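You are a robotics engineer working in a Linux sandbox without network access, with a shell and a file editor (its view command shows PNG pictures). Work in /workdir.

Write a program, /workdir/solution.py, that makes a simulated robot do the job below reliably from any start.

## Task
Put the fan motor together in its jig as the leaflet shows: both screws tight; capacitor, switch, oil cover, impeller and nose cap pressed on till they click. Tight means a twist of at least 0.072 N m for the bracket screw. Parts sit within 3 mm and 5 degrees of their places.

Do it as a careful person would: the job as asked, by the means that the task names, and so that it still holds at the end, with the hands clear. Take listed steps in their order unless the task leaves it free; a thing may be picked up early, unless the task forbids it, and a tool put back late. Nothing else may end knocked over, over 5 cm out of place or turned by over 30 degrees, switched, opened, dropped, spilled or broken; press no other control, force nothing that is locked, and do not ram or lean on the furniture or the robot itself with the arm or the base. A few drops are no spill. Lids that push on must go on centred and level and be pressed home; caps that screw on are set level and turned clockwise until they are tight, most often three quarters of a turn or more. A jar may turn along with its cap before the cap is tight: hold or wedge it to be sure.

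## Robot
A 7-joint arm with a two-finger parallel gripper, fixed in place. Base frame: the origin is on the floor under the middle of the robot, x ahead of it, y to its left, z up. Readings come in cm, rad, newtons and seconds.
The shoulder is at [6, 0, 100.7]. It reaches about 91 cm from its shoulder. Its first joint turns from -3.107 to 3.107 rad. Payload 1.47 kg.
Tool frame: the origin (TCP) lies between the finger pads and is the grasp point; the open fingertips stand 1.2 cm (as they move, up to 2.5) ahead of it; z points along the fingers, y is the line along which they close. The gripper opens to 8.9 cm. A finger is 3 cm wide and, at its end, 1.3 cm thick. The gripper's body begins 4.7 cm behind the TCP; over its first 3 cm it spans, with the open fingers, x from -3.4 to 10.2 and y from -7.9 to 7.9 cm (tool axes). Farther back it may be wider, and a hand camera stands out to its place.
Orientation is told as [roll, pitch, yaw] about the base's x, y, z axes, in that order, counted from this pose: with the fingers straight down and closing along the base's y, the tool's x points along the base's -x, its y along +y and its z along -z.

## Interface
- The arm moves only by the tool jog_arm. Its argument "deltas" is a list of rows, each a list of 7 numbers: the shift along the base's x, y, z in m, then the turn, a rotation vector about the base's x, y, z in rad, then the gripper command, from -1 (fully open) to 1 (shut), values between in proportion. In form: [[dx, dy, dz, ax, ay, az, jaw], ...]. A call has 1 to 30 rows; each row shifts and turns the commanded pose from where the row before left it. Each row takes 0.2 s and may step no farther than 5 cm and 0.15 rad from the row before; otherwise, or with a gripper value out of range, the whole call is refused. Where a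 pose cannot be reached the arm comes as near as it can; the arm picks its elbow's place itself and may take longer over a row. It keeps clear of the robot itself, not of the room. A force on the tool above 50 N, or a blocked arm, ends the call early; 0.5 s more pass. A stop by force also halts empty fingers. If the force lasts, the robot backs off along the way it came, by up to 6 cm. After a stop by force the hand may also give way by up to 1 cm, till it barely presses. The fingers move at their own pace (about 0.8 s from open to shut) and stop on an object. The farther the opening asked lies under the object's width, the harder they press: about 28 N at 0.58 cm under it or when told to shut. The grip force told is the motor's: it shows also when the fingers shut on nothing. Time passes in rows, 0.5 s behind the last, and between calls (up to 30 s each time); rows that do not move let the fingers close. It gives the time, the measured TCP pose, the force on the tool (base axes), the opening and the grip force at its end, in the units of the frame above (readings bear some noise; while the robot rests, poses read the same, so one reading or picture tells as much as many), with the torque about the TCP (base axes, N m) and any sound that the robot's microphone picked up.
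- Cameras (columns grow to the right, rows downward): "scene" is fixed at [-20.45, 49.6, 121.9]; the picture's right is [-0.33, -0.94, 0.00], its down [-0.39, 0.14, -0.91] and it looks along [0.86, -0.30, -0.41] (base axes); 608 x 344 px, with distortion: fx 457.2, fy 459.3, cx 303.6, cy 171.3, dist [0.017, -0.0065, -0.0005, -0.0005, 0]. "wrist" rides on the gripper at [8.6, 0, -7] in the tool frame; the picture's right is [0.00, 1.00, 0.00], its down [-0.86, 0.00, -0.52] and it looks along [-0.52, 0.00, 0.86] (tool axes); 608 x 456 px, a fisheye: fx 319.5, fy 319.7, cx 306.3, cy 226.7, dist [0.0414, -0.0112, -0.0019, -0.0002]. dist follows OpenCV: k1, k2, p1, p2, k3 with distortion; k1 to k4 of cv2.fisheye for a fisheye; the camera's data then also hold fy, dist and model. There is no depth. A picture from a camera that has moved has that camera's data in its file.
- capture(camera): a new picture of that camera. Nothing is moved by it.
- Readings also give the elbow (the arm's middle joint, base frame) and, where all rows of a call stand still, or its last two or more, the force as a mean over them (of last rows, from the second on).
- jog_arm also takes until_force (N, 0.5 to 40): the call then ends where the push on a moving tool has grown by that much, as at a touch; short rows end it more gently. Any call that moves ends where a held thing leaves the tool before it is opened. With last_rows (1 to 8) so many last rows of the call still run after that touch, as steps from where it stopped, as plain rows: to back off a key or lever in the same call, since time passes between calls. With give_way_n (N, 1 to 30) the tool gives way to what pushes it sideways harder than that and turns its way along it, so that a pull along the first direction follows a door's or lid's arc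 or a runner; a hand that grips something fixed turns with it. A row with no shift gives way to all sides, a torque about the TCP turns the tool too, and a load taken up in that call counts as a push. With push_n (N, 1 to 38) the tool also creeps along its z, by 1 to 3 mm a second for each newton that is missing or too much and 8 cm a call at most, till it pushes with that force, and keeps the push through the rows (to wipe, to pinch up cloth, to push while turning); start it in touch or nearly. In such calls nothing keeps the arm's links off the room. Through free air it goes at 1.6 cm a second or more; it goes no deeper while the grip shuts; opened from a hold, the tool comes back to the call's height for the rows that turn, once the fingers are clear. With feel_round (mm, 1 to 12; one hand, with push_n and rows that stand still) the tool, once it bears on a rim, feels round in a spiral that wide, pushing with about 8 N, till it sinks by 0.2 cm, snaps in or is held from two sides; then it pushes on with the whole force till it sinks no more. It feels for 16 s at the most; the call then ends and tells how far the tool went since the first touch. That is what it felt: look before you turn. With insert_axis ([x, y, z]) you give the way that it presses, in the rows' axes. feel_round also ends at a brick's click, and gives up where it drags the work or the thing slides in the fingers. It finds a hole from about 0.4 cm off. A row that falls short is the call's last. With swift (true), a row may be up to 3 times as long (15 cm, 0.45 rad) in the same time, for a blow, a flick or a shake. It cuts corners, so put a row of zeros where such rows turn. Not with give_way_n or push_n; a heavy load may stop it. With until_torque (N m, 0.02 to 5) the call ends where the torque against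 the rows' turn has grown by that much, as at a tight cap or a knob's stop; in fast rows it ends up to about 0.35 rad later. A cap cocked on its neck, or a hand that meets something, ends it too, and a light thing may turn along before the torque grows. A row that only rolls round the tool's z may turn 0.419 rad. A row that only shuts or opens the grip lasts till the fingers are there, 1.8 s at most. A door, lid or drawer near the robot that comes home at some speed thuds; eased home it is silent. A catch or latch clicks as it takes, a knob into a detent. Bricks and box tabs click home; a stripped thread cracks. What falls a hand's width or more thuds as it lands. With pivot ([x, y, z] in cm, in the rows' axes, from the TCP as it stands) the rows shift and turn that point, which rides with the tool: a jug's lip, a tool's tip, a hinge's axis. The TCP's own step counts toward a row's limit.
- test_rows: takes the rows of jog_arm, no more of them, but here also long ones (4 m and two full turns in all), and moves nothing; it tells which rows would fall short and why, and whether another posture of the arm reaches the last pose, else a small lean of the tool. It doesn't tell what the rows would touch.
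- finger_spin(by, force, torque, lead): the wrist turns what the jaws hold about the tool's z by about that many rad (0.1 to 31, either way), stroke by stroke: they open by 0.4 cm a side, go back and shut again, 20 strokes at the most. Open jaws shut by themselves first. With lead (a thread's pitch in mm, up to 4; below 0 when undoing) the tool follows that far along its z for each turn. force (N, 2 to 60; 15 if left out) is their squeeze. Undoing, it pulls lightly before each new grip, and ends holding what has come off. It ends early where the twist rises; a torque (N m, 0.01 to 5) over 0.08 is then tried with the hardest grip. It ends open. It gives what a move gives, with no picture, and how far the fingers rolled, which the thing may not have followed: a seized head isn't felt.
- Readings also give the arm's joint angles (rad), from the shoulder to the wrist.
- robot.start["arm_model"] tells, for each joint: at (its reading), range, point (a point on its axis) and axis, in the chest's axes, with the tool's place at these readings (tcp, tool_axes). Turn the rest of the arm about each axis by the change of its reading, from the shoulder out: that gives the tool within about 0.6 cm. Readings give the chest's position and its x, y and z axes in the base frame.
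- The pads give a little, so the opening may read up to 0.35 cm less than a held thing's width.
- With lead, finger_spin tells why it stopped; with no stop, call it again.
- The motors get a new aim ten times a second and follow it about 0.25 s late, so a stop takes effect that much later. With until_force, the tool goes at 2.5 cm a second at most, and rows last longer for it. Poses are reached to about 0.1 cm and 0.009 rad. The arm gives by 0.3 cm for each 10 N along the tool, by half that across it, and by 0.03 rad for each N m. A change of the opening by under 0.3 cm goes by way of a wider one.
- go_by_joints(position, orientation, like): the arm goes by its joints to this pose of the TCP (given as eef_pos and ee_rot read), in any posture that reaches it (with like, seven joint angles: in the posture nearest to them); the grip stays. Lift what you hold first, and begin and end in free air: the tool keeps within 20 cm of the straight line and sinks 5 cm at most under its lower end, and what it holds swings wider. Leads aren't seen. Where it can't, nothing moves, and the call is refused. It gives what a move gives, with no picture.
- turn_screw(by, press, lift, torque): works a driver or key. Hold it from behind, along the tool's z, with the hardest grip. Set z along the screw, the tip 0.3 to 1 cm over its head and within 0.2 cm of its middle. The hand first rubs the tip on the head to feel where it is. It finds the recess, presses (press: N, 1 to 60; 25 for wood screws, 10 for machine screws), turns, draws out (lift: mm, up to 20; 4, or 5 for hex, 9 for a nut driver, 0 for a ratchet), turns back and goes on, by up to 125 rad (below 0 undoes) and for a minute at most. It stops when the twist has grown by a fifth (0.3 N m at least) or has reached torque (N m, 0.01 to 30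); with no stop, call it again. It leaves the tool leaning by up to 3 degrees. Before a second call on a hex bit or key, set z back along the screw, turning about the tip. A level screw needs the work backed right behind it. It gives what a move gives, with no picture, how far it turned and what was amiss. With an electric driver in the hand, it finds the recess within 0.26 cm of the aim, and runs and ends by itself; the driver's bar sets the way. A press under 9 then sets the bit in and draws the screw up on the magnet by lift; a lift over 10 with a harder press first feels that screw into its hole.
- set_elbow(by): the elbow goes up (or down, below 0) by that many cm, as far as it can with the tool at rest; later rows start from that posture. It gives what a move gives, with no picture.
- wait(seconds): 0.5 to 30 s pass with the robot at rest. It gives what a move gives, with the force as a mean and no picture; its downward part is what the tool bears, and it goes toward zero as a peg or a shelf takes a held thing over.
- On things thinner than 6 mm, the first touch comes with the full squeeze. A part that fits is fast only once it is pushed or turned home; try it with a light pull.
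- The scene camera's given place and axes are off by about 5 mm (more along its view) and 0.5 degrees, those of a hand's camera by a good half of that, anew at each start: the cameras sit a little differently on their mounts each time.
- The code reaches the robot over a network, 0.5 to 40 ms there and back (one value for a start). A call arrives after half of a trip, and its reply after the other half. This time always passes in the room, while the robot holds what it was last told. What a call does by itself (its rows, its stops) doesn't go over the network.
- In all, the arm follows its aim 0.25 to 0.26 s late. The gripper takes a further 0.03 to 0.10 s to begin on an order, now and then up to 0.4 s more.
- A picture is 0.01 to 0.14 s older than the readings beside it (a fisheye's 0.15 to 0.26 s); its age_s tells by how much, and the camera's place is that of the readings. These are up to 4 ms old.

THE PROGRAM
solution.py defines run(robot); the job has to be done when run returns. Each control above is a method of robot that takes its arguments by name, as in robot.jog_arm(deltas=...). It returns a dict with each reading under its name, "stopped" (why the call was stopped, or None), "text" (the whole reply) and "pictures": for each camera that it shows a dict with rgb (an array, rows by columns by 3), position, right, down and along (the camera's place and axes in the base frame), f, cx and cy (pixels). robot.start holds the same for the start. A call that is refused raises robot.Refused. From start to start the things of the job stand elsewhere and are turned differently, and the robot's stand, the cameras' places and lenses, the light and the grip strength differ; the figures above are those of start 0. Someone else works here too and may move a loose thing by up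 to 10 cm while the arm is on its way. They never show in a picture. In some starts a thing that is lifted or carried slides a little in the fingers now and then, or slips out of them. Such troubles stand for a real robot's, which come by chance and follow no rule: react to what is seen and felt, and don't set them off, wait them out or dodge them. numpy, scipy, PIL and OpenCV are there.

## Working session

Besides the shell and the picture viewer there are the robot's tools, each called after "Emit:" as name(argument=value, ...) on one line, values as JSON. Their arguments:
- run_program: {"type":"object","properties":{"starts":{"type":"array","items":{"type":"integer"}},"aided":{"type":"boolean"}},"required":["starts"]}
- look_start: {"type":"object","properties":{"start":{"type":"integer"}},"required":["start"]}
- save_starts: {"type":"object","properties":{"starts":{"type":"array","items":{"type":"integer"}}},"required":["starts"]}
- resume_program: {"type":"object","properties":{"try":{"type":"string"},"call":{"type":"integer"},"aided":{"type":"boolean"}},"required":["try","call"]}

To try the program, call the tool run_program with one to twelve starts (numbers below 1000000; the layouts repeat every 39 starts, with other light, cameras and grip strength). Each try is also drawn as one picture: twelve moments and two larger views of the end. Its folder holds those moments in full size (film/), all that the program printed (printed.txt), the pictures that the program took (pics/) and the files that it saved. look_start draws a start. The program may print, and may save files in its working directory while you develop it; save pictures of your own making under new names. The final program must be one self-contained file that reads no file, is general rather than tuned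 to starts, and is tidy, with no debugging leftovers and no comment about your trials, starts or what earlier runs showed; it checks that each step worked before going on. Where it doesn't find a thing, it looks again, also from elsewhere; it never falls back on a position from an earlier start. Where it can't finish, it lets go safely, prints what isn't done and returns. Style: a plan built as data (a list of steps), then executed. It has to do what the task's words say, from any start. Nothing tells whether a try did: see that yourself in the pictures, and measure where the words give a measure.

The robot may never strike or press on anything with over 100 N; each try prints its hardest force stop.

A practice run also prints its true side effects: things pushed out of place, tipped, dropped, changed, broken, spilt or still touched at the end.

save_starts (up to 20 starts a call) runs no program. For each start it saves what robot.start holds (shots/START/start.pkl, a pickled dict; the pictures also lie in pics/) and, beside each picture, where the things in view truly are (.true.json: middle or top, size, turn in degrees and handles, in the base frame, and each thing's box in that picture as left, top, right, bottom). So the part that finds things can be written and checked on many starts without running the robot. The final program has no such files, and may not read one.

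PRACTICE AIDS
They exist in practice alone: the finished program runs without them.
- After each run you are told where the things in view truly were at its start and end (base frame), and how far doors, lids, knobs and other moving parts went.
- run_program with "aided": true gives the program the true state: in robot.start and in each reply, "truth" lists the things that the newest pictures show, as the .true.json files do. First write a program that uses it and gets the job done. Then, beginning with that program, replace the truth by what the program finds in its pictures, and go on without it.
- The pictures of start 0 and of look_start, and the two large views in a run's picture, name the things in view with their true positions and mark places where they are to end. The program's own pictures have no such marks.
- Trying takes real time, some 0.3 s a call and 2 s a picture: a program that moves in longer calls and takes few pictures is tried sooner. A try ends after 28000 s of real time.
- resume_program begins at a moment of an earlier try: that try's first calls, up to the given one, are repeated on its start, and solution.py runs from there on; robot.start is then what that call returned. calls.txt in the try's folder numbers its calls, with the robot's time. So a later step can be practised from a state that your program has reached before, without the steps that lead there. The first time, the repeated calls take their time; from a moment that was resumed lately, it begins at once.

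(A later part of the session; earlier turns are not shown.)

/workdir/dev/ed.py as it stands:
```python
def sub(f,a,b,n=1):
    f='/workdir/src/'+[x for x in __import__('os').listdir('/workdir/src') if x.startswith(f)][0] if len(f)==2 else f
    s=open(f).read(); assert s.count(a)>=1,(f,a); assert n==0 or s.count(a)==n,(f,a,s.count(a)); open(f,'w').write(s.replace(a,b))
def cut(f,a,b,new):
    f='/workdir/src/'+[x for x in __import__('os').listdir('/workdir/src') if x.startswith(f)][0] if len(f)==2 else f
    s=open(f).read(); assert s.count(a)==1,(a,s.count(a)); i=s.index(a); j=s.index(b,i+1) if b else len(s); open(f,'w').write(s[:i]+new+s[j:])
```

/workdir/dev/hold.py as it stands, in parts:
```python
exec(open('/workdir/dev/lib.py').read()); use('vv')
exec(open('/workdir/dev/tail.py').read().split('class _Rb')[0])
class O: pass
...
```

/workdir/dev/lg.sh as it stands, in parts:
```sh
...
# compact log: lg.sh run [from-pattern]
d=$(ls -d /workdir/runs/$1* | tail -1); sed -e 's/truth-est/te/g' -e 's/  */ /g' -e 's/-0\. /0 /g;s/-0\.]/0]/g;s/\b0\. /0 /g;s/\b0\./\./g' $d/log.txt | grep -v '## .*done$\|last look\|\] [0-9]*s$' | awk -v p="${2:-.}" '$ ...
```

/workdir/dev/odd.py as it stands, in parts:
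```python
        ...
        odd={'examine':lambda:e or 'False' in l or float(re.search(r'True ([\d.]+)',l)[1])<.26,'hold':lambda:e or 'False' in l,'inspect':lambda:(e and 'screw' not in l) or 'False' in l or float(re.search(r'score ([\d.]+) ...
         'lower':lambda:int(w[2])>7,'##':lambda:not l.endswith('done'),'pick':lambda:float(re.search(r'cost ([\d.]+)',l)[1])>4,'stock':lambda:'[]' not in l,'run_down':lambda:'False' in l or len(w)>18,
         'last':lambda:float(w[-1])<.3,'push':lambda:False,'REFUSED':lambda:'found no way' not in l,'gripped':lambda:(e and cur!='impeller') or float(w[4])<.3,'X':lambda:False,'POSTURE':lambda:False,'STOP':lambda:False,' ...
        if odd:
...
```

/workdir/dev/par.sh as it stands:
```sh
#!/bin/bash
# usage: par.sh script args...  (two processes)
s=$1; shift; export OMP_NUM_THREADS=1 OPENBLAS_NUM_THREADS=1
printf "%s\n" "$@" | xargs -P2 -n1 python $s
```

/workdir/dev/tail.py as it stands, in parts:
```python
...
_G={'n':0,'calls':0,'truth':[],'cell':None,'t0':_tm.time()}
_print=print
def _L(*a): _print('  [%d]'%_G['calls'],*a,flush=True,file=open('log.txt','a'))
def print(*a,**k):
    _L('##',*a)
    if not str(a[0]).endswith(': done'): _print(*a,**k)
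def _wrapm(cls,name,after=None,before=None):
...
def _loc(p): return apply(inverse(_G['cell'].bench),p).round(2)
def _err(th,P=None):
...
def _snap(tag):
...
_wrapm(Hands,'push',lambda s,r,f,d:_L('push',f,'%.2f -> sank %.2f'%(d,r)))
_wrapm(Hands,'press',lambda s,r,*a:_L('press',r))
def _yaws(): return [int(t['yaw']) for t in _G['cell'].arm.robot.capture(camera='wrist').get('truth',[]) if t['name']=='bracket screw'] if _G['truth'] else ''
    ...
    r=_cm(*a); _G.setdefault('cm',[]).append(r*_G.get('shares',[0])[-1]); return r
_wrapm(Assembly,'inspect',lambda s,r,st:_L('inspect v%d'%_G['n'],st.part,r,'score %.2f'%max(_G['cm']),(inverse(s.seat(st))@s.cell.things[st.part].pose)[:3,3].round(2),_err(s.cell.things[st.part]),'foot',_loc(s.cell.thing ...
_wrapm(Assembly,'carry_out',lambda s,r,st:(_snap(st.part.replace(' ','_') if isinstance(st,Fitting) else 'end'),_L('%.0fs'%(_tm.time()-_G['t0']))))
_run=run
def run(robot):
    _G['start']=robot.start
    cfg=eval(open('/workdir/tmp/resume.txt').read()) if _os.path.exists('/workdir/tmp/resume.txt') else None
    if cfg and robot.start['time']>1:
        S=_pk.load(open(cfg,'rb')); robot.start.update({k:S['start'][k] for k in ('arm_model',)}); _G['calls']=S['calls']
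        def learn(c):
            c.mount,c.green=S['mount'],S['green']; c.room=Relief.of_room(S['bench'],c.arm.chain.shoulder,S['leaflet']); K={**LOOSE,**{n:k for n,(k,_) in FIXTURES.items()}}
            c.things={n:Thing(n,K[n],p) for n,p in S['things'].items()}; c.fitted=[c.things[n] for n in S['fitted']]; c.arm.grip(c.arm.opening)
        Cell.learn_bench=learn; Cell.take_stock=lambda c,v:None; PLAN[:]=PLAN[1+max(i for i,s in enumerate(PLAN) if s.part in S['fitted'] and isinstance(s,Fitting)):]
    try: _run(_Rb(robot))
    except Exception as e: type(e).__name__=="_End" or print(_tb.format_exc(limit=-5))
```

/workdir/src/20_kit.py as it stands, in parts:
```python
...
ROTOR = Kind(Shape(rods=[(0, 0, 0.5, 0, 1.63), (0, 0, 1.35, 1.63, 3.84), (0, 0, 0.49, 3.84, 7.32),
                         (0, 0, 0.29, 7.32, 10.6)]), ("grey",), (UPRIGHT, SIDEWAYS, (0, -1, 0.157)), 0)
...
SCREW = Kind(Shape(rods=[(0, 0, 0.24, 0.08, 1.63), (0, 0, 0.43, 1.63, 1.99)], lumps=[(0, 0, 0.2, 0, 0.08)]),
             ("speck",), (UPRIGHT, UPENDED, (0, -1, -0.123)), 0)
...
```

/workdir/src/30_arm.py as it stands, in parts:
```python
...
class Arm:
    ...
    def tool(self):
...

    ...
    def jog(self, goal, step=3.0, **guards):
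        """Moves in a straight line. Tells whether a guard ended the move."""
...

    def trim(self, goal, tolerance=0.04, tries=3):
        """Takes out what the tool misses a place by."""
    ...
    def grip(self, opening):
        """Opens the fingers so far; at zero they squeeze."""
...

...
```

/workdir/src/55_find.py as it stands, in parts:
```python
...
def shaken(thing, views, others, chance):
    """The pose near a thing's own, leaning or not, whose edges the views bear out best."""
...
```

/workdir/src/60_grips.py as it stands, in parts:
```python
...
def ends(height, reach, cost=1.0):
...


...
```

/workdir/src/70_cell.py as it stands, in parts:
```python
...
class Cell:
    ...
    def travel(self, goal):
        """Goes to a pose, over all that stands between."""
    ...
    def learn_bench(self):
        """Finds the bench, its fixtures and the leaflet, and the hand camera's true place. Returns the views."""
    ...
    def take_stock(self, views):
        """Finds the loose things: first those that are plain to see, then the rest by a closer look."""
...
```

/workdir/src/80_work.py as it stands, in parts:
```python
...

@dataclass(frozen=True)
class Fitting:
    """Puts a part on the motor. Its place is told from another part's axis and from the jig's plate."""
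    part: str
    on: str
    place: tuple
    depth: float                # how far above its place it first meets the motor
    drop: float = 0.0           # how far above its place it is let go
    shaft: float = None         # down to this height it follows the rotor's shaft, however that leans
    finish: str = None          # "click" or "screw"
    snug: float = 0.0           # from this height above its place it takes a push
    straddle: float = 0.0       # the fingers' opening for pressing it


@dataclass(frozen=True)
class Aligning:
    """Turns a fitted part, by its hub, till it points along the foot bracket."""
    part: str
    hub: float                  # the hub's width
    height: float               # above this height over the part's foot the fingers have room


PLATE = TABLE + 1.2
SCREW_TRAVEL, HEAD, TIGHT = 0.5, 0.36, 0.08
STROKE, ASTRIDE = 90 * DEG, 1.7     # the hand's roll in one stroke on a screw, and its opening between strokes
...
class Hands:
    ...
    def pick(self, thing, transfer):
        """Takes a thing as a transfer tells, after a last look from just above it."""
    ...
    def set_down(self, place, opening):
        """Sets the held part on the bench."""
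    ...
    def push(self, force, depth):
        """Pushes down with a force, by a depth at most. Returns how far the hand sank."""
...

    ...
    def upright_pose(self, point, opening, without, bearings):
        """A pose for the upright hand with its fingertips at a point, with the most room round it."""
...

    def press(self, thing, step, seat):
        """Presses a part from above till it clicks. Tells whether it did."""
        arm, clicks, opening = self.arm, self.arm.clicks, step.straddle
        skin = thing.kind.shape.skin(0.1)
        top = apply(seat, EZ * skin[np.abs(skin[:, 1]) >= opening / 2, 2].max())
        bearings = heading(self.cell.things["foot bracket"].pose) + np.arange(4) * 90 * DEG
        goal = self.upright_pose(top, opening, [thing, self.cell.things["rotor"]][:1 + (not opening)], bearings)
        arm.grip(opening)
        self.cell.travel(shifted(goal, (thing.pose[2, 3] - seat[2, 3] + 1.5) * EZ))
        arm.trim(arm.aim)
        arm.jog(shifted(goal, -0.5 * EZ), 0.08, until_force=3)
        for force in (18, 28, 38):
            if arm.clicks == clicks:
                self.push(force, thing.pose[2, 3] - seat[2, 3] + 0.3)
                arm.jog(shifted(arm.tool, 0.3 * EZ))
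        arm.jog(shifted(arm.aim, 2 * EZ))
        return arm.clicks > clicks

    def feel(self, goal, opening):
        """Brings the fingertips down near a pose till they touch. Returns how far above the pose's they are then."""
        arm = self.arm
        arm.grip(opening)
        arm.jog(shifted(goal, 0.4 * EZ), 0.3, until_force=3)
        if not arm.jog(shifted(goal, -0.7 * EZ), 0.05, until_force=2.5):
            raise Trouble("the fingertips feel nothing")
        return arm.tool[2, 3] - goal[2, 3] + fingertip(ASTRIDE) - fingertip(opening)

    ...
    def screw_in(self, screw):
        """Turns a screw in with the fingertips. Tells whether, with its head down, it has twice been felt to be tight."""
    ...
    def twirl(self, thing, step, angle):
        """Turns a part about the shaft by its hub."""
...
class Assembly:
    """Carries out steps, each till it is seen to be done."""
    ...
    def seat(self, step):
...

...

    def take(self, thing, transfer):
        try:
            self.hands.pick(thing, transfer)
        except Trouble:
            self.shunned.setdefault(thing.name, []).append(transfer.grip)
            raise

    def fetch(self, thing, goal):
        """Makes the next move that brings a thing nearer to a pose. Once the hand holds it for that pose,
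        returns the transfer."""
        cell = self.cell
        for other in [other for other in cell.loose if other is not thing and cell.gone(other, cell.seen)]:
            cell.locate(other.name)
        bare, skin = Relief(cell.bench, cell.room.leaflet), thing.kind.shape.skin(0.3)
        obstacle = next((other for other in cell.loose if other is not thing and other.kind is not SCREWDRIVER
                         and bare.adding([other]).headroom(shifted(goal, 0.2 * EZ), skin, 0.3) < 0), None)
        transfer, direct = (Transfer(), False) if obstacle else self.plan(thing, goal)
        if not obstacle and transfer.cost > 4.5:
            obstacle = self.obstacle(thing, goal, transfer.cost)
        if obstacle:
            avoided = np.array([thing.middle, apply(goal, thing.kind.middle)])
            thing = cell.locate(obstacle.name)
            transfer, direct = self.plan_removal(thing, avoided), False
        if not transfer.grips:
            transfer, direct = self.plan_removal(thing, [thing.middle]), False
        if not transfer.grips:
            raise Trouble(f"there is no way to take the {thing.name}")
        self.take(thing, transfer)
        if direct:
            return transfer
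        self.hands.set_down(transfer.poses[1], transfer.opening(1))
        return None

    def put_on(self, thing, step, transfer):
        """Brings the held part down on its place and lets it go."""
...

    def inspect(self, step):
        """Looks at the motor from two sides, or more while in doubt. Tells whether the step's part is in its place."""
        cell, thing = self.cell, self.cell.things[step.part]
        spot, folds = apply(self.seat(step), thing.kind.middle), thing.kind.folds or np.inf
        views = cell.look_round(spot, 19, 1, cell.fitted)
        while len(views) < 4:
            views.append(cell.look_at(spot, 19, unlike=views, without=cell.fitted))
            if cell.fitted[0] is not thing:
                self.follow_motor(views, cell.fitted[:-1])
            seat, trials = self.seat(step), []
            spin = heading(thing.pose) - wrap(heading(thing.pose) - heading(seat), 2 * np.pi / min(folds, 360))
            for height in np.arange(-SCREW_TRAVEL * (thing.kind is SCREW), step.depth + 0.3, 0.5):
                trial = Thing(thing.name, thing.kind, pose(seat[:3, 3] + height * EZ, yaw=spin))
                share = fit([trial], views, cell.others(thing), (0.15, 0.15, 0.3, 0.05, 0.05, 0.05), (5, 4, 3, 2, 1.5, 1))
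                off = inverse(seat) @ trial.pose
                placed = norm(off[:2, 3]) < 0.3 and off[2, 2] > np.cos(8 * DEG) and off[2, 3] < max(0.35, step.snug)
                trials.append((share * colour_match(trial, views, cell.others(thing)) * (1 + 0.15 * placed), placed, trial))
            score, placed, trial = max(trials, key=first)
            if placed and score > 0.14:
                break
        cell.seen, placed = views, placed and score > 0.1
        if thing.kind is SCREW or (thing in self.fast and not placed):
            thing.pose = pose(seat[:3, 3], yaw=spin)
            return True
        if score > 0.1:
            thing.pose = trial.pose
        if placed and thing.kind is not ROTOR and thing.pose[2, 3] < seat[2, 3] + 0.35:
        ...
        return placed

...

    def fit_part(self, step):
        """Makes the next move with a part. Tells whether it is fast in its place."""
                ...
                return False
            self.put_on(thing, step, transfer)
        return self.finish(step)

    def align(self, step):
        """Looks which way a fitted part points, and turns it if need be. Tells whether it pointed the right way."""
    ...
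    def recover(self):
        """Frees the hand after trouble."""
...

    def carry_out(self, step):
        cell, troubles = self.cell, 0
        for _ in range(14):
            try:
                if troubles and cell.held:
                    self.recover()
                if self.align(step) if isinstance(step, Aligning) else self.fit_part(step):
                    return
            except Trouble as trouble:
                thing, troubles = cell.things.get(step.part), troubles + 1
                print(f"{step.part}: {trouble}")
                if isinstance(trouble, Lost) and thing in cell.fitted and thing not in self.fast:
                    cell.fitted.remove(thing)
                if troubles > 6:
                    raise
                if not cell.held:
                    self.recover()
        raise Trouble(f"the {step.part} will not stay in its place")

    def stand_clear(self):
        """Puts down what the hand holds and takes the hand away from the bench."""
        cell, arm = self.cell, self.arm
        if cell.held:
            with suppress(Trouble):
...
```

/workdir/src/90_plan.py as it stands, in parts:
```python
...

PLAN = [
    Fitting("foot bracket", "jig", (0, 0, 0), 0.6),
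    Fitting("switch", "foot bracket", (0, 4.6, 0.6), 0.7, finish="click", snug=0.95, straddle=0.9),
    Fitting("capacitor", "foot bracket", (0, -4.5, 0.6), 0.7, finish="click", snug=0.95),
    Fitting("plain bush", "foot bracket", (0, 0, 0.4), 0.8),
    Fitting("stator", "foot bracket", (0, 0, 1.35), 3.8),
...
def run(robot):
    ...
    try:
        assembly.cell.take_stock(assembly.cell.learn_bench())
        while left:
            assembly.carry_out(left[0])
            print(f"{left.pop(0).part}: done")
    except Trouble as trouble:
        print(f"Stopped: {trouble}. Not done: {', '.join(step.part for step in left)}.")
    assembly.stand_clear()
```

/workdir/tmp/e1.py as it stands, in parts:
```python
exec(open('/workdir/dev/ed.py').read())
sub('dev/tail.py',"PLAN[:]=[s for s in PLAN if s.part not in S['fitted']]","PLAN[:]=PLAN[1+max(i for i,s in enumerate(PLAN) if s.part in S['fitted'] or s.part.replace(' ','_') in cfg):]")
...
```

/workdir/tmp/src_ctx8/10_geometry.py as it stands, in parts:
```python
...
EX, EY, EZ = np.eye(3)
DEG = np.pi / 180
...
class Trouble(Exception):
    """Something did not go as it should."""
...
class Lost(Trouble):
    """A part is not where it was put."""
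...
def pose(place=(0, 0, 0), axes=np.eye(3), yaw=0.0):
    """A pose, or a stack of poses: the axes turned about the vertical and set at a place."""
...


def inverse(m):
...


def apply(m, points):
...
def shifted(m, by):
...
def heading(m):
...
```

```bash
cd /workdir; python - <<'E'
exec(open('/workdir/dev/ed.py').read())
cut('80','''    def press(self''','''    def feel(self''','''    def press(self, thing, step, seat, clicks):
        """Presses a part home from above: once, and then harder till more than so many clicks have been heard."""
        arm, opening, skin = self.arm, step.straddle, thing.kind.shape.skin(0.1)
        top = apply(seat, EZ * skin[np.abs(skin[:, 1]) >= opening / 2, 2].max())
        bearings = heading(self.cell.things["foot bracket"].pose) + np.arange(4) * 90 * DEG
        goal = self.upright_pose(top, opening, [thing, self.cell.things["rotor"]][:1 + (not opening)], bearings)
        arm.grip(opening)
        self.cell.travel(shifted(goal, (thing.pose[2, 3] - seat[2, 3] + 1.5) * EZ))
        arm.trim(arm.aim)
        arm.jog(shifted(goal, -0.5 * EZ), 0.08, until_force=3)
        for force in (22, 30, 38):
            self.push(force, max(0, arm.tool[2, 3] - goal[2, 3]) + 0.3)
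            arm.jog(shifted(arm.tool, 0.3 * EZ))
            if arm.clicks > clicks:
                break
        arm.jog(shifted(arm.aim, 2 * EZ))

''')
sub('80','''    def inspect(self, step):
        """Looks at the motor from two sides, or more while in doubt. Tells whether the step's part is in its place."""''','''    def inspect(self, step, raised=0.35):
        """Looks at the motor from two sides, or more while in doubt, and makes sure that a part is in its place,
        or raised above it by so much at most."""''')
sub('80','off[2, 3] < max(0.35, step.snug)','off[2, 3] < raised')
cut('80','''        if thing.kind is SCREW or (thing in self.fast and not placed):''','''    def fit_part(self''','''        if thing.kind is SCREW:
            thing.pose = shifted(seat, -EZ * SCREW_TRAVEL * (thing in self.fast))
        elif not placed and thing in self.fast:
            thing.pose = pose(seat[:3, 3], yaw=spin)
        elif not placed:
            thing.pose = trial.pose if score > 0.1 else thing.pose
            raise Lost(f"the {thing.name} is not in its place")
        elif thing.kind is ROTOR or off[2, 3] > 0.35:
            thing.pose = trial.pose
        else:
            thing.pose = pose((*trial.pose[:2, 3], seat[2, 3]), yaw=heading(trial.pose))

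    def finish(self, step):
        """Makes a part fast that has been let go on the motor, and checks it."""
        thing, clicked = self.cell.things[step.part], self.arm.clicks > self.clicks
        if step.finish == "screw":
            self.inspect(step)
            if not self.hands.screw_in(thing):
                raise Trouble(f"the {thing.name} does not get tight")
        if step.finish == "click" and not clicked:
            self.inspect(step, step.snug)
        if step.finish == "click" and (step.shaft is None or not clicked):
            self.hands.press(thing, step, self.seat(step), self.clicks)
        if step.finish == "screw" or (step.finish == "click" and self.arm.clicks > self.clicks):
            self.fast.add(thing)
        self.inspect(step)

''')
sub('80','''        cell.seen, placed = views, placed and score > 0.1
''','''        cell.seen, placed, off = views, placed and score > 0.1, inverse(seat) @ trial.pose
''')
sub('80','''        return self.finish(step)
''','''        self.finish(step)
        return True
''')
sub('90','straddle=0.9','straddle=1.1')
T='/workdir/dev/tail.py'
cut(T,"_wrapm(Assembly,'inspect'","_wrapm(Assembly,'carry_out'",'''_insp=Assembly.inspect
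def _insp2(s,st,*a):
    _G['cm']=[]; r=False
    try: _insp(s,st,*a); r=True
    finally: _G['cm'] and _L('inspect v%d'%_G['n'],st.part,r,'score %.2f'%max(_G['cm']),(inverse(s.seat(st))@s.cell.things[st.part].pose)[:3,3].round(2),_err(s.cell.things[st.part]),'foot',_loc(s.cell.things['foot bracket'].pose[:3,3])[:2])
Assembly.inspect=_insp2
''')
sub(T,"_wrapm(Hands,'press',lambda s,r,*a:_L('press',r))","_wrapm(Hands,'press',lambda s,r,*a:_L('push pressed'))")
E
cat dev/fake.py; sed -n 1,70p src/10_geometry.py
```

```text
# kinematic dry run of the whole plan from a saved stock: fake.py run|layout
exec(open('/workdir/dev/lib.py').read())
use('vv')
def stock(a):
    if '_' in a: return state(a)
    s=int(a); B,st,out=survey(s); T=dict(pickle.load(open(f'/workdir/tmp/det{s}.pkl','rb')))
    return dict(start=st,bench=T['jig'],leaflet=pickle.load(open(f'/workdir/tmp/leaf{s}.pkl','rb'))[0],things=T)
LINE=[]
class Rb:
    class Refused(Exception): pass
    def __init__(s,st):
        s.start=dict(st); s.ch=Chain(st); s.q=np.array(st['joint angles']); s.T=toolof(st); s.w=8.85; s.n=0
    def rep(s,stop=None):
        s.n+=1
        return {'eef_pos':s.T[:3,3],'ee_rot':Rotation.from_matrix(s.T[:3,:3]@Arm.READINGS).as_euler('xyz'),'joint angles':s.q,'gripper_width':s.w,'text':'','stopped':stop}
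    def wait(s,**k): return s.rep()
    def go_by_joints(s,position,orientation,like):
        s.T=pose(position,Rotation.from_euler('xyz',orientation).as_matrix()@Arm.READINGS); s.q=np.array(like); return s.rep()
    def jog_arm(s,deltas,**k):
        for i,d in enumerate(deltas):
            s.T=pose(s.T[:3,3]+np.array(d[:3])*100,turn(d[3:6])@s.T[:3,:3])
            if i%5==4: s.q=s.ch.solve(s.T[None],s.q)[0][0]
        (q,),(ok,)=s.ch.solve(s.T[None],s.q)
        if not ok: LINE.append('jog!%s %s from %s'%(q.round(2),[f.name for f in __import__('traceback').extract_stack()[-7:-2]],s.q.round(2)))
        s.q=q; s.w=max(4.45*(1-d[6])-.05,s.obj if d[6]==1 else 0); return s.rep('asked' if 'until_torque' in k else None)
def dry(a):
    S=stock(a); r=Rb(S['start']); A=Assembly(r); c=A.cell; h=A.hands; t0=time.time()
    c.room=Relief.of_room(S['bench'],c.arm.chain.shoulder,S['leaflet']); c.things={n:Thing(n,KINDS[n],p) for n,p in S['things'].items()}
    class V:
        def __init__(s): s.eye=(c.arm.tool@LENS)[:3,3]
    c.view=V; h.sight_driver=lambda:None; h.push=lambda *a:0; tg=h.tighten; h.tighten=lambda s,t:(LINE.append("stroke q0 %s"%c.arm.chain.solve((h.easiest_stroke(driver_on(s))[[0,-1]]@inverse(c.hold)))[0].round(1).tolist()) if os.environ.get("V") else 0,tg(s,t),True)[2]; c.gone=lambda *a:False; h.check_hold=lambda *a:True; globals()['fit']=lambda *a,**k:1; globals()['traced']=lambda *a:None
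    c.examine=lambda t:bool(c.look_round(t.middle,17+.6*t.kind.size,without=[t]))
    pk=h.pick
    def pick(t,tr):
        r.obj=tr.grips.width; tl=[np.copysign(np.arccos(-(p@tr.grip)[2,2].clip(-1,1)),(p@tr.grip)[2,0])/DEG for p in tr.poses]
        far=norm((tr.poses[1]-c.bench)[:2,3])>7
        if far or tr.cost>2.5: LINE.append('%s%s c%.1f t%.0f/%.0f g%.2f/%.2f'%(t.name[:4],'>spare'*int(far),tr.cost,*tl,tr.fits[0].gap+10*tr.fits[0].aside+100*tr.grips.endwise,tr.fits[1].gap))
        pk(t,tr)
    h.pick=pick
    def sd(place,opening): c.travel(shifted(place,2*EZ)@inverse(c.hold)); c.arm.jog(place@inverse(c.hold)); h.let_go(opening)
    h.set_down=sd
    h.lower=lambda path,step:[c.arm.jog(p@inverse(c.hold)) for p in path]
    def finish(step):
        t=c.things[step.part]; t.pose=shifted(t.pose,-EZ*step.drop); c.look_round(t.middle,19,without=[t,*c.fitted]); c.fitted.append(t)
        if step.finish=='click': h.press(t,step,A.seat(step))
        return True
    A.finish=finish
    nl=c.next_leg
    def next_leg(g):
        x=nl(g)
        if x[1]<1 or not x[2]: LINE.append('m'*(x[1]<1)+'hub'*(not x[2]))
        return x
    c.next_leg=next_leg
    globals()['print']=lambda *a:LINE.append('##'+str(a[0]))
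    c.leave_door(); todo=PLAN
    d=c.things['screwdriver']; d.pose=next(resting_poses(d,Relief(c.bench,c.room.leaflet)))
    if os.environ.get('FROM'):
        k=int(os.environ['FROM']); todo=PLAN[k:k+int(os.environ.get('N',1))]
        for st in PLAN[:k]:
            if isinstance(st,Fitting): c.things[st.part].pose=shifted(A.seat(st),-.5*EZ*('screw' in st.part)); c.fitted.append(c.things[st.part])
        c.look_round(c.bench[:3,3]+5*EZ,19)
    else: c.survey()
    for st in todo:
        try: A.carry_out(st)
        except Trouble as e: LINE.append('STOP '+str(e)); break
    A.stand_clear()
    L=[x for i,x in enumerate(LINE) if i==0 or LINE[i-1]!=x]
    sys.stdout.write('%s %.0fs %s\n'%(a,time.time()-t0,' | '.join(L)[:600]))
def cellat(run,n,srun=None):
    S=state(srun or run); r=Rb(S['start']); r.obj=0; A=Assembly(r); c=A.cell
    D=pickle.load(open(rundir(run)+'/v%03d.pkl'%n,'rb')); c.room=Relief.of_room(S['bench'],c.arm.chain.shoulder,S['leaflet']); c.things={k:Thing(k,KINDS[k],p) for k,p in D['things'].items()}
    c.fitted=[c.things[k] for k in D['fitted']]; r.T=D['tool']; r.q=r.ch.solve(r.T[None])[0][0]; c.arm.reply=r.rep(); c.arm.aim=r.T; return A,c,r,S
def links(c,q):
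    P=c.arm.chain.forward(q[None])[1][0]; return ' '.join(str(apply(inverse(c.bench),P[i]).round(1)) for i in (3,5,6))
if __name__=='__main__': dry(sys.argv[1])
"""Puts the fan motor together in its jig.

Lengths are in cm, angles in rad, and poses are 4 x 4 matrices in the robot's base frame.
"""

from contextlib import suppress
from dataclasses import dataclass
from functools import cache, cached_property
from itertools import product
from operator import itemgetter

import cv2
import numpy as np
from scipy.spatial import cKDTree
from scipy.spatial.transform import Rotation

EX, EY, EZ = np.eye(3)
DEG = np.pi / 180
first = itemgetter(0)


class Trouble(Exception):
    """Something did not go as it should."""


class NoWay(Trouble):
    """A move cannot be made."""


class Slip(Trouble):
    """What the fingers held has left them."""


class Lost(Trouble):
    """A part is not where it was put."""


# ---------------------------------------------------------------- geometry

def norm(v):
    return np.linalg.norm(v, axis=-1)


def unit(v):
    v = np.asarray(v, float)
    return v / (norm(v)[..., None] + 1e-12)


def cross(a, b):
    a, b = np.asarray(a), np.asarray(b)
    return a[..., [1, 2, 0]] * b[..., [2, 0, 1]] - a[..., [2, 0, 1]] * b[..., [1, 2, 0]]


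def turn(vector):
    vector = np.asarray(vector, float)
    return Rotation.from_rotvec(vector.reshape(-1, 3)).as_matrix().reshape(vector.shape + (3,))


def turn_between(a, b):
    """The rotation vector that takes the axes of pose a to those of pose b."""
    return Rotation.from_matrix(b[..., :3, :3] @ a[..., :3, :3].swapaxes(-1, -2)).as_rotvec()


def shortest_turn(a, b):
    """The rotation matrix that takes direction a to direction b."""
    a, b = unit(a), unit(b)
    axis = cross(a, b)
    return turn(np.arctan2(norm(axis), a @ b) * (unit(axis) if norm(axis) > 1e-6 else EX))
```

```bash
cd /workdir; python - <<'E'
exec(open('/workdir/dev/ed.py').read())
sub('80','''@dataclass(frozen=True)
class Fitting:''','''@dataclass(frozen=True)
class Stocktaking:
    """Finds the bench and the things on it."""

    def __str__(self):
        return "finding the parts"


@dataclass(frozen=True)
class Fitting:''')
sub('80','''the fingers' opening for pressing it
''','''the fingers' opening for pressing it

    def __str__(self):
        return f"fitting the {self.part}"
''')
sub('80','''the fingers have room
''','''the fingers have room

    def __str__(self):
        return f"aligning the {self.part}"
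''')
cut('80','''    def take(self, thing, transfer):''','''    def fetch(''','''    @contextmanager
    def trying(self, thing, transfer):
        """Shuns a transfer's grip from now on if it leads to trouble."""
        try:
            yield
        except Trouble:
            self.shunned.setdefault(thing.name, []).append(transfer.grip)
            raise

''')
sub('80','''        self.take(thing, transfer)
        if direct:
            return transfer
        self.hands.set_down(transfer.poses[1], transfer.opening(1))
        return None
''','''        with self.trying(thing, transfer):
            self.hands.pick(thing, transfer)
            if not direct:
                self.hands.set_down(transfer.poses[1], transfer.opening(1))
        return transfer if direct else None
''')
sub('80','''            self.put_on(thing, step, transfer)
''','''            with self.trying(thing, transfer):
                self.put_on(thing, step, transfer)
''')
sub('10','import suppress','import contextmanager, suppress')
sub('80','''    def fit_part(self, step):''','''    def take_stock(self, _):
        self.cell.take_stock(self.cell.learn_bench())
        return True

    def fit_part(self, step):''')
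cut('80','''    def carry_out(self''','''    def stand_clear(''','''    def carry_out(self, step):
        """Makes a step's moves till it is done, and starts afresh after trouble."""
        cell, troubles = self.cell, 0
        move = {Stocktaking: self.take_stock, Fitting: self.fit_part, Aligning: self.align}[type(step)]
        for _ in range(16):
            try:
                if troubles and cell.held:
                    self.recover()
                if move(step):
                    return
            except Trouble as trouble:
                print(f"Trouble in {step}: {trouble}.")
                troubles += 1
                if isinstance(trouble, Lost) and cell.fitted[-1] not in self.fast:
                    cell.fitted.pop()
                if troubles > 7:
                    raise
                if not cell.held:
                    with suppress(Trouble):
                        self.recover()
        raise Trouble(f"{step} comes to no end")

''')
sub('90','''PLAN = [
''','''PLAN = [
    Stocktaking(),
''')
cut('90','''        assembly.cell.take_stock(''','''    assembly.stand_clear()''','''        while left:
            assembly.carry_out(left[0])
            print(f"Done: {left.pop(0)}.")
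    except Trouble as trouble:
        print(f"Stopped: {trouble}. Not done: {', '.join(map(str, left))}.")
''')
T='/workdir/dev/tail.py'
sub(T,"if not str(a[0]).endswith(': done'): _print(*a,**k)","if not str(a[0]).startswith('Done'): _print(*a,**k)")
sub(T,"(_snap(st.part.replace(' ','_') if isinstance(st,Fitting) else 'end'),","(_snap(st.part.replace(' ','_') if isinstance(st,Fitting) else type(st).__name__),")
sub(T,"PLAN[:]=PLAN[1+max(i for i,s in enumerate(PLAN) if s.part in S['fitted'] and isinstance(s,Fitting)):]","PLAN[1:]=PLAN[1+max([0]+[i for i,s in enumerate(PLAN) if isinstance(s,Fitting) and s.part in S['fitted']]):]")
sub('/workdir/dev/odd.py',"not l.endswith('done')","'Done:' not in l")
sub('/workdir/dev/odd.py',"'tighten':lambda:True","'align':lambda:True")
sub('/workdir/dev/odd.py',"'False' in l or len(w)>18","True")
sub('/workdir/dev/lg.sh',"## .*done$","## Done")
F='/workdir/dev/fake.py'
cut(F,"h.sight_driver=lambda:None; h.push","c.gone=","h.push=lambda *a:0; ")
sub(F,"h.press(t,step,A.seat(step))","h.press(t,step,A.seat(step),-1)")
sub(F,"todo=PLAN\n","todo=PLAN[1:]; A.align=lambda st:(h.twirl(c.things[st.part],st,.1),True)[1]\n")
E
sed -n '/def fit_part/,/def align/p' src/80_work.py; dev/build.sh; dev/par.sh dev/fake.py 043_start41 043_start42
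```

```text
    def fit_part(self, step):
        """Makes the next move with a part. Tells whether it is fast in its place."""
        if self.cell.things.get(step.part) not in self.cell.fitted:
            thing = self.cell.locate(step.part)
            transfer = self.fetch(thing, shifted(self.seat(step), step.drop * EZ))
            if not transfer:
                return False
            with self.trying(thing, transfer):
                self.put_on(thing, step, transfer)
        self.finish(step)
        return True

    def align(self, step):
2298 solution.py
043_start42 41s swit>spare c0.5 t0/-0 g0.60/0.60 | capa>spare c1.9 t38/38 g0.35/0.60 | capa c3.3 t67/-23 g0.60/0.60 | ##Trouble in fitting the capacitor: a pose is out of reach. | capa c3.9 t67/-23 g0.60/0.60 | jog![ 0.82 -0.02  0.1   2.82  0.73 -0.07  2.54] ['fit_part', 'put_on', '<lambda>', 'jog', 'follow'] from [ 0.46 -0.09  0.45  2.83  0.64 -0.    2.62]
043_start41 54s firs>spare c3.7 t-30/53 g0.35/0.60 | hub | swit>spare c6.2 t68/-23 g100.20/0.60 | swit c3.5 t60/-30 g0.60/0.60 | capa>spare c0.5 t0/0 g0.60/0.60 | firs c4.1 t-0/82 g0.60/0.60 | seco>spare c3.3 t8/8 g0.20/0.60 | seco c3.7 t68/-15 g0.60/0.60 | hub
```

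Emit:
run_program(starts=[42,43,49,59], aided=true)

```text
start 42: the program ran to its end; ended at 2833 s after 1675 calls; force stops 0; side effects: fan screw1 is still touched; picture: runs/047_start42/film.png
truly, at the start (base frame, cm): motor foot bracket middle [17.2, 47.7, 76.8], turned 44.0 degrees; plain bush middle [29.6, 41.0, 74.8], turned -93.0 degrees; wound stator middle [32.5, 52.1, 75.8], turned -18.0 degrees; rotor middle [47.1, 28.0, 79.3], turned 176.0 degrees; shaft spacer middle [46.1, 13.2, 74.5], turned 61.0 degrees; motor top bracket middle [38.8, 58.9, 74.6], turned 122.0 degrees; flanged bush middle [55.9, 13.9, 74.8], turned 103.0 degrees; run capacitor middle [51.7, 33.0, 74.7], turned 50.0 degrees; bracket screw middle [45.0, 51.7, 75.0], turned 1.0 degrees; speed switch middle [48.4, 18.5, 74.7], turned 45.0 degrees; oil cover middle [66.8, 21.6, 74.6], turned -50.0 degrees; fan impeller middle [48.6, 44.0, 75.1], turned -45.0 degrees; nose cap middle [41.8, 15.9, 75.0], turned 18.0 degrees; green cross screwdriver middle [64.5, 31.7, 75.5], turned -45.0 degrees
truly, at the end (base frame, cm): motor foot bracket middle [38.3, 31.1, 78.0], turned -45.0 degrees; wound stator middle [38.2, 30.9, 78.3], turned -45.0 degrees; rotor middle [38.3, 31.0, 81.0], turned -170.0 degrees; motor top bracket middle [38.2, 30.9, 80.9], turned -44.0 degrees; flanged bush middle [55.9, 13.9, 74.8], turned 103.0 degrees; run capacitor middle [35.0, 27.8, 77.4], turned -45.0 degrees; bracket screw middle [35.4, 33.8, 81.0], turned 12.0 degrees; bracket screw middle [41.0, 28.2, 81.0], turned 26.0 degrees; speed switch middle [41.5, 34.2, 77.3], turned 135.0 degrees; oil cover middle [66.8, 21.6, 74.6], turned -50.0 degrees; fan impeller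 middle [48.6, 44.0, 75.1], turned -45.0 degrees; nose cap middle [41.8, 15.9, 75.0], turned 18.0 degrees; green cross screwdriver middle [64.5, 31.7, 75.5], turned -45.0 degrees; leaflet middle [63.8, 53.8, 87.3], turned -46.0 degrees; protection card middle [22.1, 62.7, 76.3], turned -45.0 degrees; blade fuse middle [26.0, 66.6, 76.1], turned -45.0 degrees
Trouble in fitting the second screw: the second screw does not get tight.
Trouble in fitting the second screw: the second screw does not get tight.
Trouble in fitting the second screw: the second screw does not get tight.
Trouble in fitting the second screw: the second screw does not get tight.
Traceback (most recent call last):
  File "solution.py", line 1877, in screw_in
    if self.wind(shifted(middle, (level + 0.03) * EZ), 3 if tight else strokes):
       ~~~~~~~~~^^^^^^^^^^^^^^^^^^^^^^^^^^^^^^^^^^^^^^^^^^^^^^^^^^^^^^^^^^^^^^^
  File "solution.py", line 1859, in wind
    resists = arm.follow(start @ pose(yaw=np.linspace(0, STROKE, 5)[1:]), until_torque=TIGHT)
  File "solution.py", line 2272, in _follow2
    if k.get('until_torque'): _G.setdefault('tq',[]).append('%s(z%.2f w%.2f F%d)%s'%('*%d'%(norm(turn_between(a,s.tool))/DEG) if r else '-',s.tool[2,3]-tools[-1][2,3],s.opening,s.reply['finger_force'],str(_yaws()).replace(' ','')))
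                                                                                                                                                                                                             ~~~~~^^
  File "solution.py", line 2268, in _yaws
    def _yaws(): return [int(t['yaw']) for t in _G['cell'].arm.robot.capture(camera='wrist').get('truth',[]) if t['name']=='bracket screw'] if _G['truth'] else ''
                                                ~~~~~~~~~~~~~~~~~~~~~~~~~~~~^^^^^^^^^^^^^^^^
  File "solution.py", line 2212, in f
    if _G['calls']>2200 or _tm.time()-_G['t0']>2700: raise RuntimeError('dev cap')
                                                     ^^^^^^^^^^^^^^^^^^^^^^^^^^^^^
RuntimeError: dev cap

start 43: the program ran to its end; ended at 1675 s after 1076 calls; force stops 0; side effects: none; picture: runs/047_start43/film.png
truly, at the start (base frame, cm): motor foot bracket middle [26.3, 35.8, 76.8], turned -97.0 degrees; plain bush middle [59.8, 8.8, 74.8], turned -91.0 degrees; wound stator middle [35.6, 45.5, 75.8], turned -59.0 degrees; rotor middle [70.0, 27.3, 75.8], turned -57.0 degrees; shaft spacer middle [55.2, 10.0, 74.5], turned 72.0 degrees; motor top bracket middle [43.7, 51.5, 74.6], turned 168.0 degrees; flanged bush middle [71.3, 16.9, 74.8], turned -150.0 degrees; run capacitor middle [63.6, 13.7, 74.7], turned 37.0 degrees; bracket screw middle [41.1, 24.0, 76.2], turned 79.0 degrees; bracket screw middle [49.3, 30.9, 75.0], turned 48.0 degrees; speed switch middle [53.4, 15.3, 74.7], turned -43.0 degrees; oil cover middle [47.5, 19.8, 74.6], turned -67.0 degrees; fan impeller middle [52.2, 41.1, 75.1], turned -49.0 degrees; nose cap middle [48.4, 11.5, 75.0], turned 1.0 degrees; green cross screwdriver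 middle [67.6, 28.9, 75.5], turned -45.0 degrees; protection card middle [25.7, 59.2, 76.3], turned -45.0 degrees
truly, at the end (base frame, cm): motor foot bracket middle [41.8, 27.7, 78.0], turned -45.0 degrees; wound stator middle [41.7, 27.7, 78.3], turned 135.0 degrees; motor top bracket middle [41.8, 27.7, 80.9], turned 135.0 degrees; run capacitor middle [38.6, 24.5, 77.4], turned 135.0 degrees; bracket screw middle [38.9, 30.5, 81.0], turned 3.0 degrees; speed switch middle [45.0, 30.9, 77.3], turned 135.0 degrees; oil cover middle [41.8, 27.7, 82.2], turned 26.0 degrees; fan impeller middle [42.3, 27.1, 84.1], turned -46.0 degrees; nose cap middle [41.7, 27.6, 86.3], turned 31.0 degrees; green cross screwdriver middle [67.6, 28.9, 75.5], turned -45.0 degrees; protection card middle [25.7, 59.2, 76.3], turned -45.0 degrees; leaflet middle [68.5, 50.0, 87.3], turned -45.0 degrees; yellow link bar middle [15.2, 55.5, 74.8], turned -45.0 degrees; blade fuse middle [29.6, 63.1, 76.1], turned -45.0 degrees; blue link bar middle [8.8, 52.0, 74.8], turned -45.0 degrees

start 49: the program ran to its end; ended at 1639 s after 1036 calls; force stops 0; side effects: none; picture: runs/047_start49/film.png
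truly, at the start (base frame, cm): motor foot bracket middle [8.8, 40.6, 76.8], turned -173.0 degrees; plain bush middle [40.2, 39.3, 74.8], turned -66.0 degrees; wound stator middle [15.8, 53.9, 75.8], turned 5.0 degrees; rotor middle [57.2, 54.0, 79.3], turned 46.0 degrees; shaft spacer middle [46.5, 57.6, 74.5], turned -4.0 degrees; motor top bracket middle [9.6, 66.3, 74.6], turned 2.0 degrees; flanged bush middle [58.0, 43.2, 74.8], turned -29.0 degrees; run capacitor middle [20.3, 48.2, 74.7], turned -92.0 degrees; bracket screw middle [17.8, 59.9, 75.0], turned 153.0 degrees; bracket screw middle [38.0, 39.4, 74.3], turned -96.0 degrees; speed switch middle [38.7, 50.3, 74.7], turned -67.0 degrees; oil cover middle [57.3, 36.6, 74.6], turned -22.0 degrees; fan impeller middle [28.3, 60.5, 75.1], turned 0.0 degrees; nose cap middle [49.5, 38.3, 75.0], turned -160.0 degrees; green cross screwdriver middle [46.1, 64.2, 75.5], turned -9.0 degrees
truly, at the end (base frame, cm): motor foot bracket middle [30.0, 44.1, 78.0], turned -1.0 degrees; wound stator middle [30.0, 44.1, 78.3], turned 0.0 degrees; motor top bracket middle [30.0, 44.1, 80.9], turned -179.0 degrees; run capacitor middle [30.0, 39.5, 77.4], turned 179.0 degrees; bracket screw middle [26.0, 44.1, 81.0], turned 109.0 degrees; speed switch middle [30.1, 48.6, 77.3], turned 179.0 degrees; oil cover middle [30.1, 44.1, 82.2], turned -137.0 degrees; fan impeller middle [30.8, 44.0, 84.1], turned -1.0 degrees; nose cap middle [30.0, 44.1, 86.3], turned -145.0 degrees; green cross screwdriver middle [46.1, 64.2, 75.5], turned -9.0 degrees; protection card middle [-3.7, 55.0, 76.3], turned 0.0 degrees; yellow link bar middle [-8.5, 45.0, 74.8], turned 0.0 degrees; leaflet middle [29.4, 79.6, 87.3], turned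 1.0 degrees; blade fuse middle [-3.7, 60.5, 76.1], turned 0.0 degrees; blue link bar middle [-10.5, 38.0, 74.8], turned 0.0 degrees
Trouble in fitting the rotor: the hand met something on its way down.
Trouble in fitting the rotor: the held thing left the tool; the commanded pose is now the measured one.

start 59: the program ran to its end; ended at 1689 s after 1011 calls; force stops 0; side effects: none; picture: runs/047_start59/film.png
truly, at the start (base frame, cm): motor foot bracket middle [34.2, 47.3, 76.8], turned -53.0 degrees; plain bush middle [35.6, 36.8, 74.8], turned 70.0 degrees; wound stator middle [44.0, 53.5, 75.8], turned -50.0 degrees; rotor middle [58.5, 32.7, 79.3], turned -166.0 degrees; shaft spacer middle [72.5, 18.9, 74.5], turned 169.0 degrees; motor top bracket middle [46.2, 62.1, 74.6], turned -28.0 degrees; flanged bush middle [60.0, 19.0, 74.8], turned 92.0 degrees; run capacitor middle [59.3, 12.7, 74.7], turned 133.0 degrees; bracket screw middle [41.8, 39.9, 75.0], turned 8.0 degrees; bracket screw middle [65.6, 20.6, 75.0], turned 87.0 degrees; speed switch middle [55.2, 25.8, 74.7], turned -39.0 degrees; oil cover middle [64.0, 10.0, 74.6], turned 40.0 degrees; fan impeller middle [59.3, 47.5, 75.1], turned -45.0 degrees; nose cap middle [63.6, 38.9, 75.0], turned -150.0 degrees
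truly, at the end (base frame, cm): motor foot bracket middle [48.9, 34.8, 78.0], turned -45.0 degrees; wound stator middle [48.8, 34.7, 78.3], turned -45.0 degrees; motor top bracket middle [48.8, 34.7, 80.9], turned -45.0 degrees; run capacitor middle [45.6, 31.5, 77.4], turned 135.0 degrees; bracket screw middle [46.0, 37.6, 81.0], turned -145.0 degrees; speed switch middle [52.1, 37.9, 77.3], turned -45.0 degrees; oil cover middle [48.9, 34.7, 82.2], turned -5.0 degrees; fan impeller middle [49.3, 34.1, 84.1], turned -47.0 degrees; nose cap middle [48.8, 34.7, 86.3], turned -152.0 degrees; green cross screwdriver middle [73.2, 35.7, 75.5], turned -45.0 degrees; protection card middle [32.8, 66.3, 76.3], turned -45.0 degrees; leaflet middle [72.3, 60.2, 87.3], turned -44.0 degrees; yellow link bar middle [22.3, 62.6, 74.8], turned -45.0 degrees; blade fuse middle [36.6, 70.1, 76.1], turned -45.0 degrees; blue link bar middle [15.9, 59.0, 74.8], turned -45.0 degrees
Trouble in fitting the plain bush: stopped in row 2: the held thing left the tool; the commanded pose is now the measured one.
Trouble in fitting the plain bush: the held thing left the tool; the commanded pose is now the measured one.
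Trouble in fitting the stator: the fingers did not close on the stator.
```

```bash
cd /workdir; W=900 N=9 python dev/odd.py 047_start42; W=420 python dev/odd.py 047_start43 047_start49 047_start59; python dev/ends.py 047
```

```text
== 047_start42
[59] examine second screw v19 True .23 [29. 4.83 1.21] tilt .0 te [-.01 -.04 .01] tilt 0
[614] run_down True L-.00 -(z-.06 w.93 F19)[33,152] L-.01 -(z-.04 w.87 F19)[-93,152] L-.01 *57(z-.03 w.88 F20)[15] H.35 L-.01 -(z-.05 w.86 F19)[13,152] L-.03 -(z-.03 w.90 F19)[11,152] L-.01 *60(z-.06 w.89 F20)[9] H.37
[863] run_down False L-.02 -(z-.04 w.91 F20)[9,62] L-.01 -(z-.05 w.87 F19)[10,-49] L-.00 -(z-.05 w.89 F19)[10,50] L-.02 -(z-.03 w.88 F20)[10,49] L-.04 -(z.00 w.86 F20)[10,48] L-.01 -(z-.03 w.90 F19)[10,46] L-.03 -(z-.03 w.85 F20)[10,44] L-.00 -(z.02 w.88 F19)[10,42] L-.01 -(z-.03 w.88 F20)[10,41] L-.00 -(z-.02 w.88 F19)[10,40]
[863] ## Trouble in fitting the second screw: the second screw does not get tight.
[1072] run_down False L-.00 -(z-.05 w.89 F20)[11,39] L.01 -(z-.05 w.87 F20)[11,37] L-.01 -(z-.05 w.88 F20)[11,36] L-.00 -(z-.03 w.87 F19)[11,36] L-.01 -(z-.03 w.87 F19)[11,35] L-.01 -(z-.03 w.87 F20)[11,35] L-.01 -(z-.05 w.88 F20)[11,34] L-.00 -(z-.04 w.86 F20)[11,34] L-.02 -(z-.04 w.87 F20)[11,33] L-.02 -(z-.01 w.88 F20)[11,33]
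[1072] ## Trouble in fitting the second screw: the second screw does not get tight.
[1285] run_down False L-.01 -(z-.04 w.90 F20)[11,32] L-.00 L-.02 -(z-.04 w.87 F20)[11,31] L-.00 -(z-.05 w.90 F20)[11,31] L-.03 -(z.00 w.87 F20)[11,31] L-.02 -(z-.02 w.87 F20)[11,31] L-.02 -(z-.03 w.88 F20)[11,30] L-.01 -(z-.04 w.90 F20)[11,30] L-.01 L-.01 -(z.02 w.88 F20)[11,30]
[1285] ## Trouble in fitting the second screw: the second screw does not get tight.
[1486] run_down False L-.01 -(z.01 w.89 F19)[11,29] L-.00 -(z-.01 w.87 F19)[11,29] L-.01 -(z-.05 w.89 F19)[11,28] L-.02 -(z-.02 w.87 F20)[11,28] L-.01 -(z-.03 w.89 F19)[11,28] L-.01 -(z-.04 w.89 F19)[11,28] L-.03 -(z-.01 w.89 F20)[12,28] L-.02 -(z-.03 w.88 F20)[12,27] L-.00 -(z-.04 w.87 F20)[12,27] L-.01 -(z-.02 w.89 F20)[12,27]
[1486] ## Trouble in fitting the second screw: the second screw does not get tight.
[1672] ## Traceback (most recent call last):
File "solution.py", line 1877, in screw_in
if self.wind(shifted(middle, (level + .03) * EZ), 3 if tight else strokes):
~~~~~~~~~^^^^^^^^^^^^^^^^^^^^^^^^^^^^^^^^^^^^^^^^^^^^^^^^^^^^^^^^^^^^^^^
File "solution.py", line 1859, in wind
resists = arm.follow(start @ pose(yaw=np.linspace(0, STROKE, 5)[1:]), until_torque=TIGHT)
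File "solution.py", line 2272, in _follow2
if k.get('until_torque'): _G.setdefault('tq',[]).append('%s(z%.2f w%.2f F%d)%s'%('*%d'%(norm(turn_between(a,s.tool))/DEG) if r else '-',s.tool[2,3]-tools[-1][2,3],s.opening,s.reply['finger_force'],str(_yaws()).replace(' ','')))
~~~~~^^
File "solution.py", line 2268, in _yaws
def _yaws(): return [int(t['yaw']) for t in _G['cell'].arm.robot.capture(camera='wrist').get('truth',[]) if t['name']=='bracket screw'] if _G['truth'] else ''
~~~~~~~~~~~~~~~~~~~~~~~~~~~~^^^^^^^^^^^^^^^^
File "solution.py", line 2212, in f
if _G['calls']>2200 or _tm.time()-_G['t0']>2700: raise RuntimeError('dev cap')
^^^^^^^^^^^^^^^^^^^^^^^^^^^^^
RuntimeError: dev cap

== 047_start43
[366] examine rotor v78 True .25 [19.86 18.39 1.6 ] tilt 83.7 te [ 0 -.03 .04] tilt 83
[690] run_down True L-.01 -(z-.05 w.95 F28)[-27,24] L-.03 -(z-.02 w.90 F27)[-27,-107] L-.01 -(z-.02 w.86 F27)[-27,4] L-.01 *27(z-.03 w.87 F28)[-27,3] H.37 L-.02 *29(z.00 w.89 F28)[-27,2] H.38
[914] run_down True L.01 -(z-.02 w.93 F27)[0,3] L-.01 -(z-.02 w.89 F28)[-120,3] L.01 L-.00 -(z-.04 w.88 F28)[-33,3] L.01 *36(z-.04 w.87 F27)[-34,3] H.35 L-.01 -(z-.05 w.89 F28)[-36,3] L-.03 *39(z-.01 w.90 F27)[-36,3] H.39
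[1073] align v163 True .57 yaw -.9 [np.float64(-1.0009059657533608)]
== 047_start49
[324] hold v66 w .60 True steady .33 slid .39 swung .38 moved [0 0 0.] [0 0 0.] tilt .0 te [-.03 -.12 -2.45] tilt 0
[327] ## Trouble in fitting the rotor: the hand met something on its way down.
[332] hold v67 w .60 True steady .21 slid .29 swung .35 moved [-.26 .01 .99] [0 0 0.] tilt .3 te [ .26 .79 -1.3 ] tilt 18
[358] ## Trouble in fitting the rotor: the held thing left the tool; the commanded pose is now the measured one.
[681] run_down True L-.02 -(z.06 w.92 F27)[111,-96] L.02 -(z-.06 w.88 F28)[-5,-96] L-.01 *25(z-.03 w.88 F27)[102,-96] H.38 L-.00 L-.00 *22(z-.02 w.87 F27)[109,-96] H.36
[861] run_down True L-.02 -(z-.04 w.86 F27)[109,54] L-.01 -(z-.04 w.89 F27)[109,-59] L-.03 -(z-.03 w.89 F7)[109,41] L-.00 *40(z-.01 w.88 F28)[109,41] H.36 L-.00 *12(z-.05 w.91 F27)[109,40] H.35
[1029] align v158 True .60 yaw -1.0 [np.float64(-.9598241181616852)]
== 047_start59
[259] ## Trouble in fitting the plain bush: stopped in row 2: the held thing left the tool; the commanded pose is now the measured one.
[274] examine plain bush v58 True .32 [-2.09 -2.85 3.06] tilt 112.4 te [ .11 .09 -.06] tilt 121
[284] gripped v60 look .66 fit .63 n 99 tilt 112.4 te [ .02 .08 -.06] tilt 121
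[287] hold v61 w 1.80 True steady .78 slid .78 swung .79 moved [0 0 0.] [0 0 0.] tilt 112.4 te [ .07 .15 -.02] tilt 121
[292] hold v62 w 1.80 True steady .74 slid .75 swung .75 moved [0 0 0.] [0 0 0.] tilt 90.1 te [-.06 .14 -.12] tilt 99
[303] pick plain bush cost 4.6 w 1.74 tilts [60, -30] gaps .2 .0 .6 to [-13. 2.6 0 ] q7 [ 0 -.6]
[319] ['heard: thud']
[319] ## Trouble in fitting the plain bush: the held thing left the tool; the commanded pose is now the measured one.
[377] ## Trouble in fitting the stator: the fingers did not close on the stator.
[702] run_down True L-.00 -(z-.04 w.88 F27)[-109,87] L.01 -(z-.02 w.90 F28)[139,87] L-.00 *80(z-.03 w.88 F27)[-135,87] H.37 L-.01 *3(z-.02 w.86 F28)[-146,87] H.36
[842] run_down True L-.01 -(z-.03 w.90 F27)[-145,69] L-.00 -(z-.04 w.86 F27)[-145,-66] L-.03 *19(z-.01 w.88 F28)[-145,52] H.40 L-.01 *18(z.00 w.90 F28)[-145,66] H.37
[1008] align v172 True .60 yaw -1.7 [np.float64(-1.9388690392107688)]
047_start43 foot [-.03 .14 -. ] t0 y-0 | bush [-.1  .07 -. ] t0 | stat [-.1  .07 -. ] t0 | roto [-.03 .  -. ] t0 | spac [-.1  .07 -. ] t0 | brac [-.03 .15 -. ] t0 y-0 | bush [-.03 .15 -. ] t0 | capa [-.03 .12 . ] t0 y-0 | scre [-.07 .  -. ] t0 | scre [-.06 .07 -. ] t0 | swit [-.03 .07 -. ] t0 y-0 | cove [-.03 .15 -. ] t0 | impe [ .75 .07 -. ] t0 y-1 | cap [-.03 .  -. ] t0
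047_start49 foot [ .03 .1 -. ] t0 y-1 | bush [ .03 .  -. ] t0 | stat [ .03 .1 -. ] t0 | roto [ .03 .  -. ] t0 | spac [ .03 .  -. ] t0 | brac [ .03 .1 -. ] t0 y1 | bush [ .13 .  -. ] t0 | capa [ .03 .  -. ] t0 y-1 | scre [.03 .1 . ] t0 | swit [.13 .  . ] t0 y-1 | cove [ .13 .1 -. ] t0 | impe [ .83 .  -. ] t0 y-1 | cap [ .03 .1 -. ] t0
047_start59 foot [-.02 .2 -. ] t0 y0 | bush [-.02 .05 -. ] t0 | stat [-.02 .05 -. ] t0 | roto [-.02 .05 -. ] t0 | spac [-.02 .05 -. ] t0 | brac [-.02 .05 -. ] t0 y0 | bush [-.02 .05 -. ] t0 | capa [-.02 .03 . ] t0 y0 | scre [-.05 .12 . ] t0 | scre [ .01 -.01 -. ] t0 | swit [ .04 .05 -. ] t0 y0 | cove [ .05 .13 -. ] t0 | impe [ .75 -.02 -. ] t0 y-2 | cap [-.02 .05 -. ] t0
```

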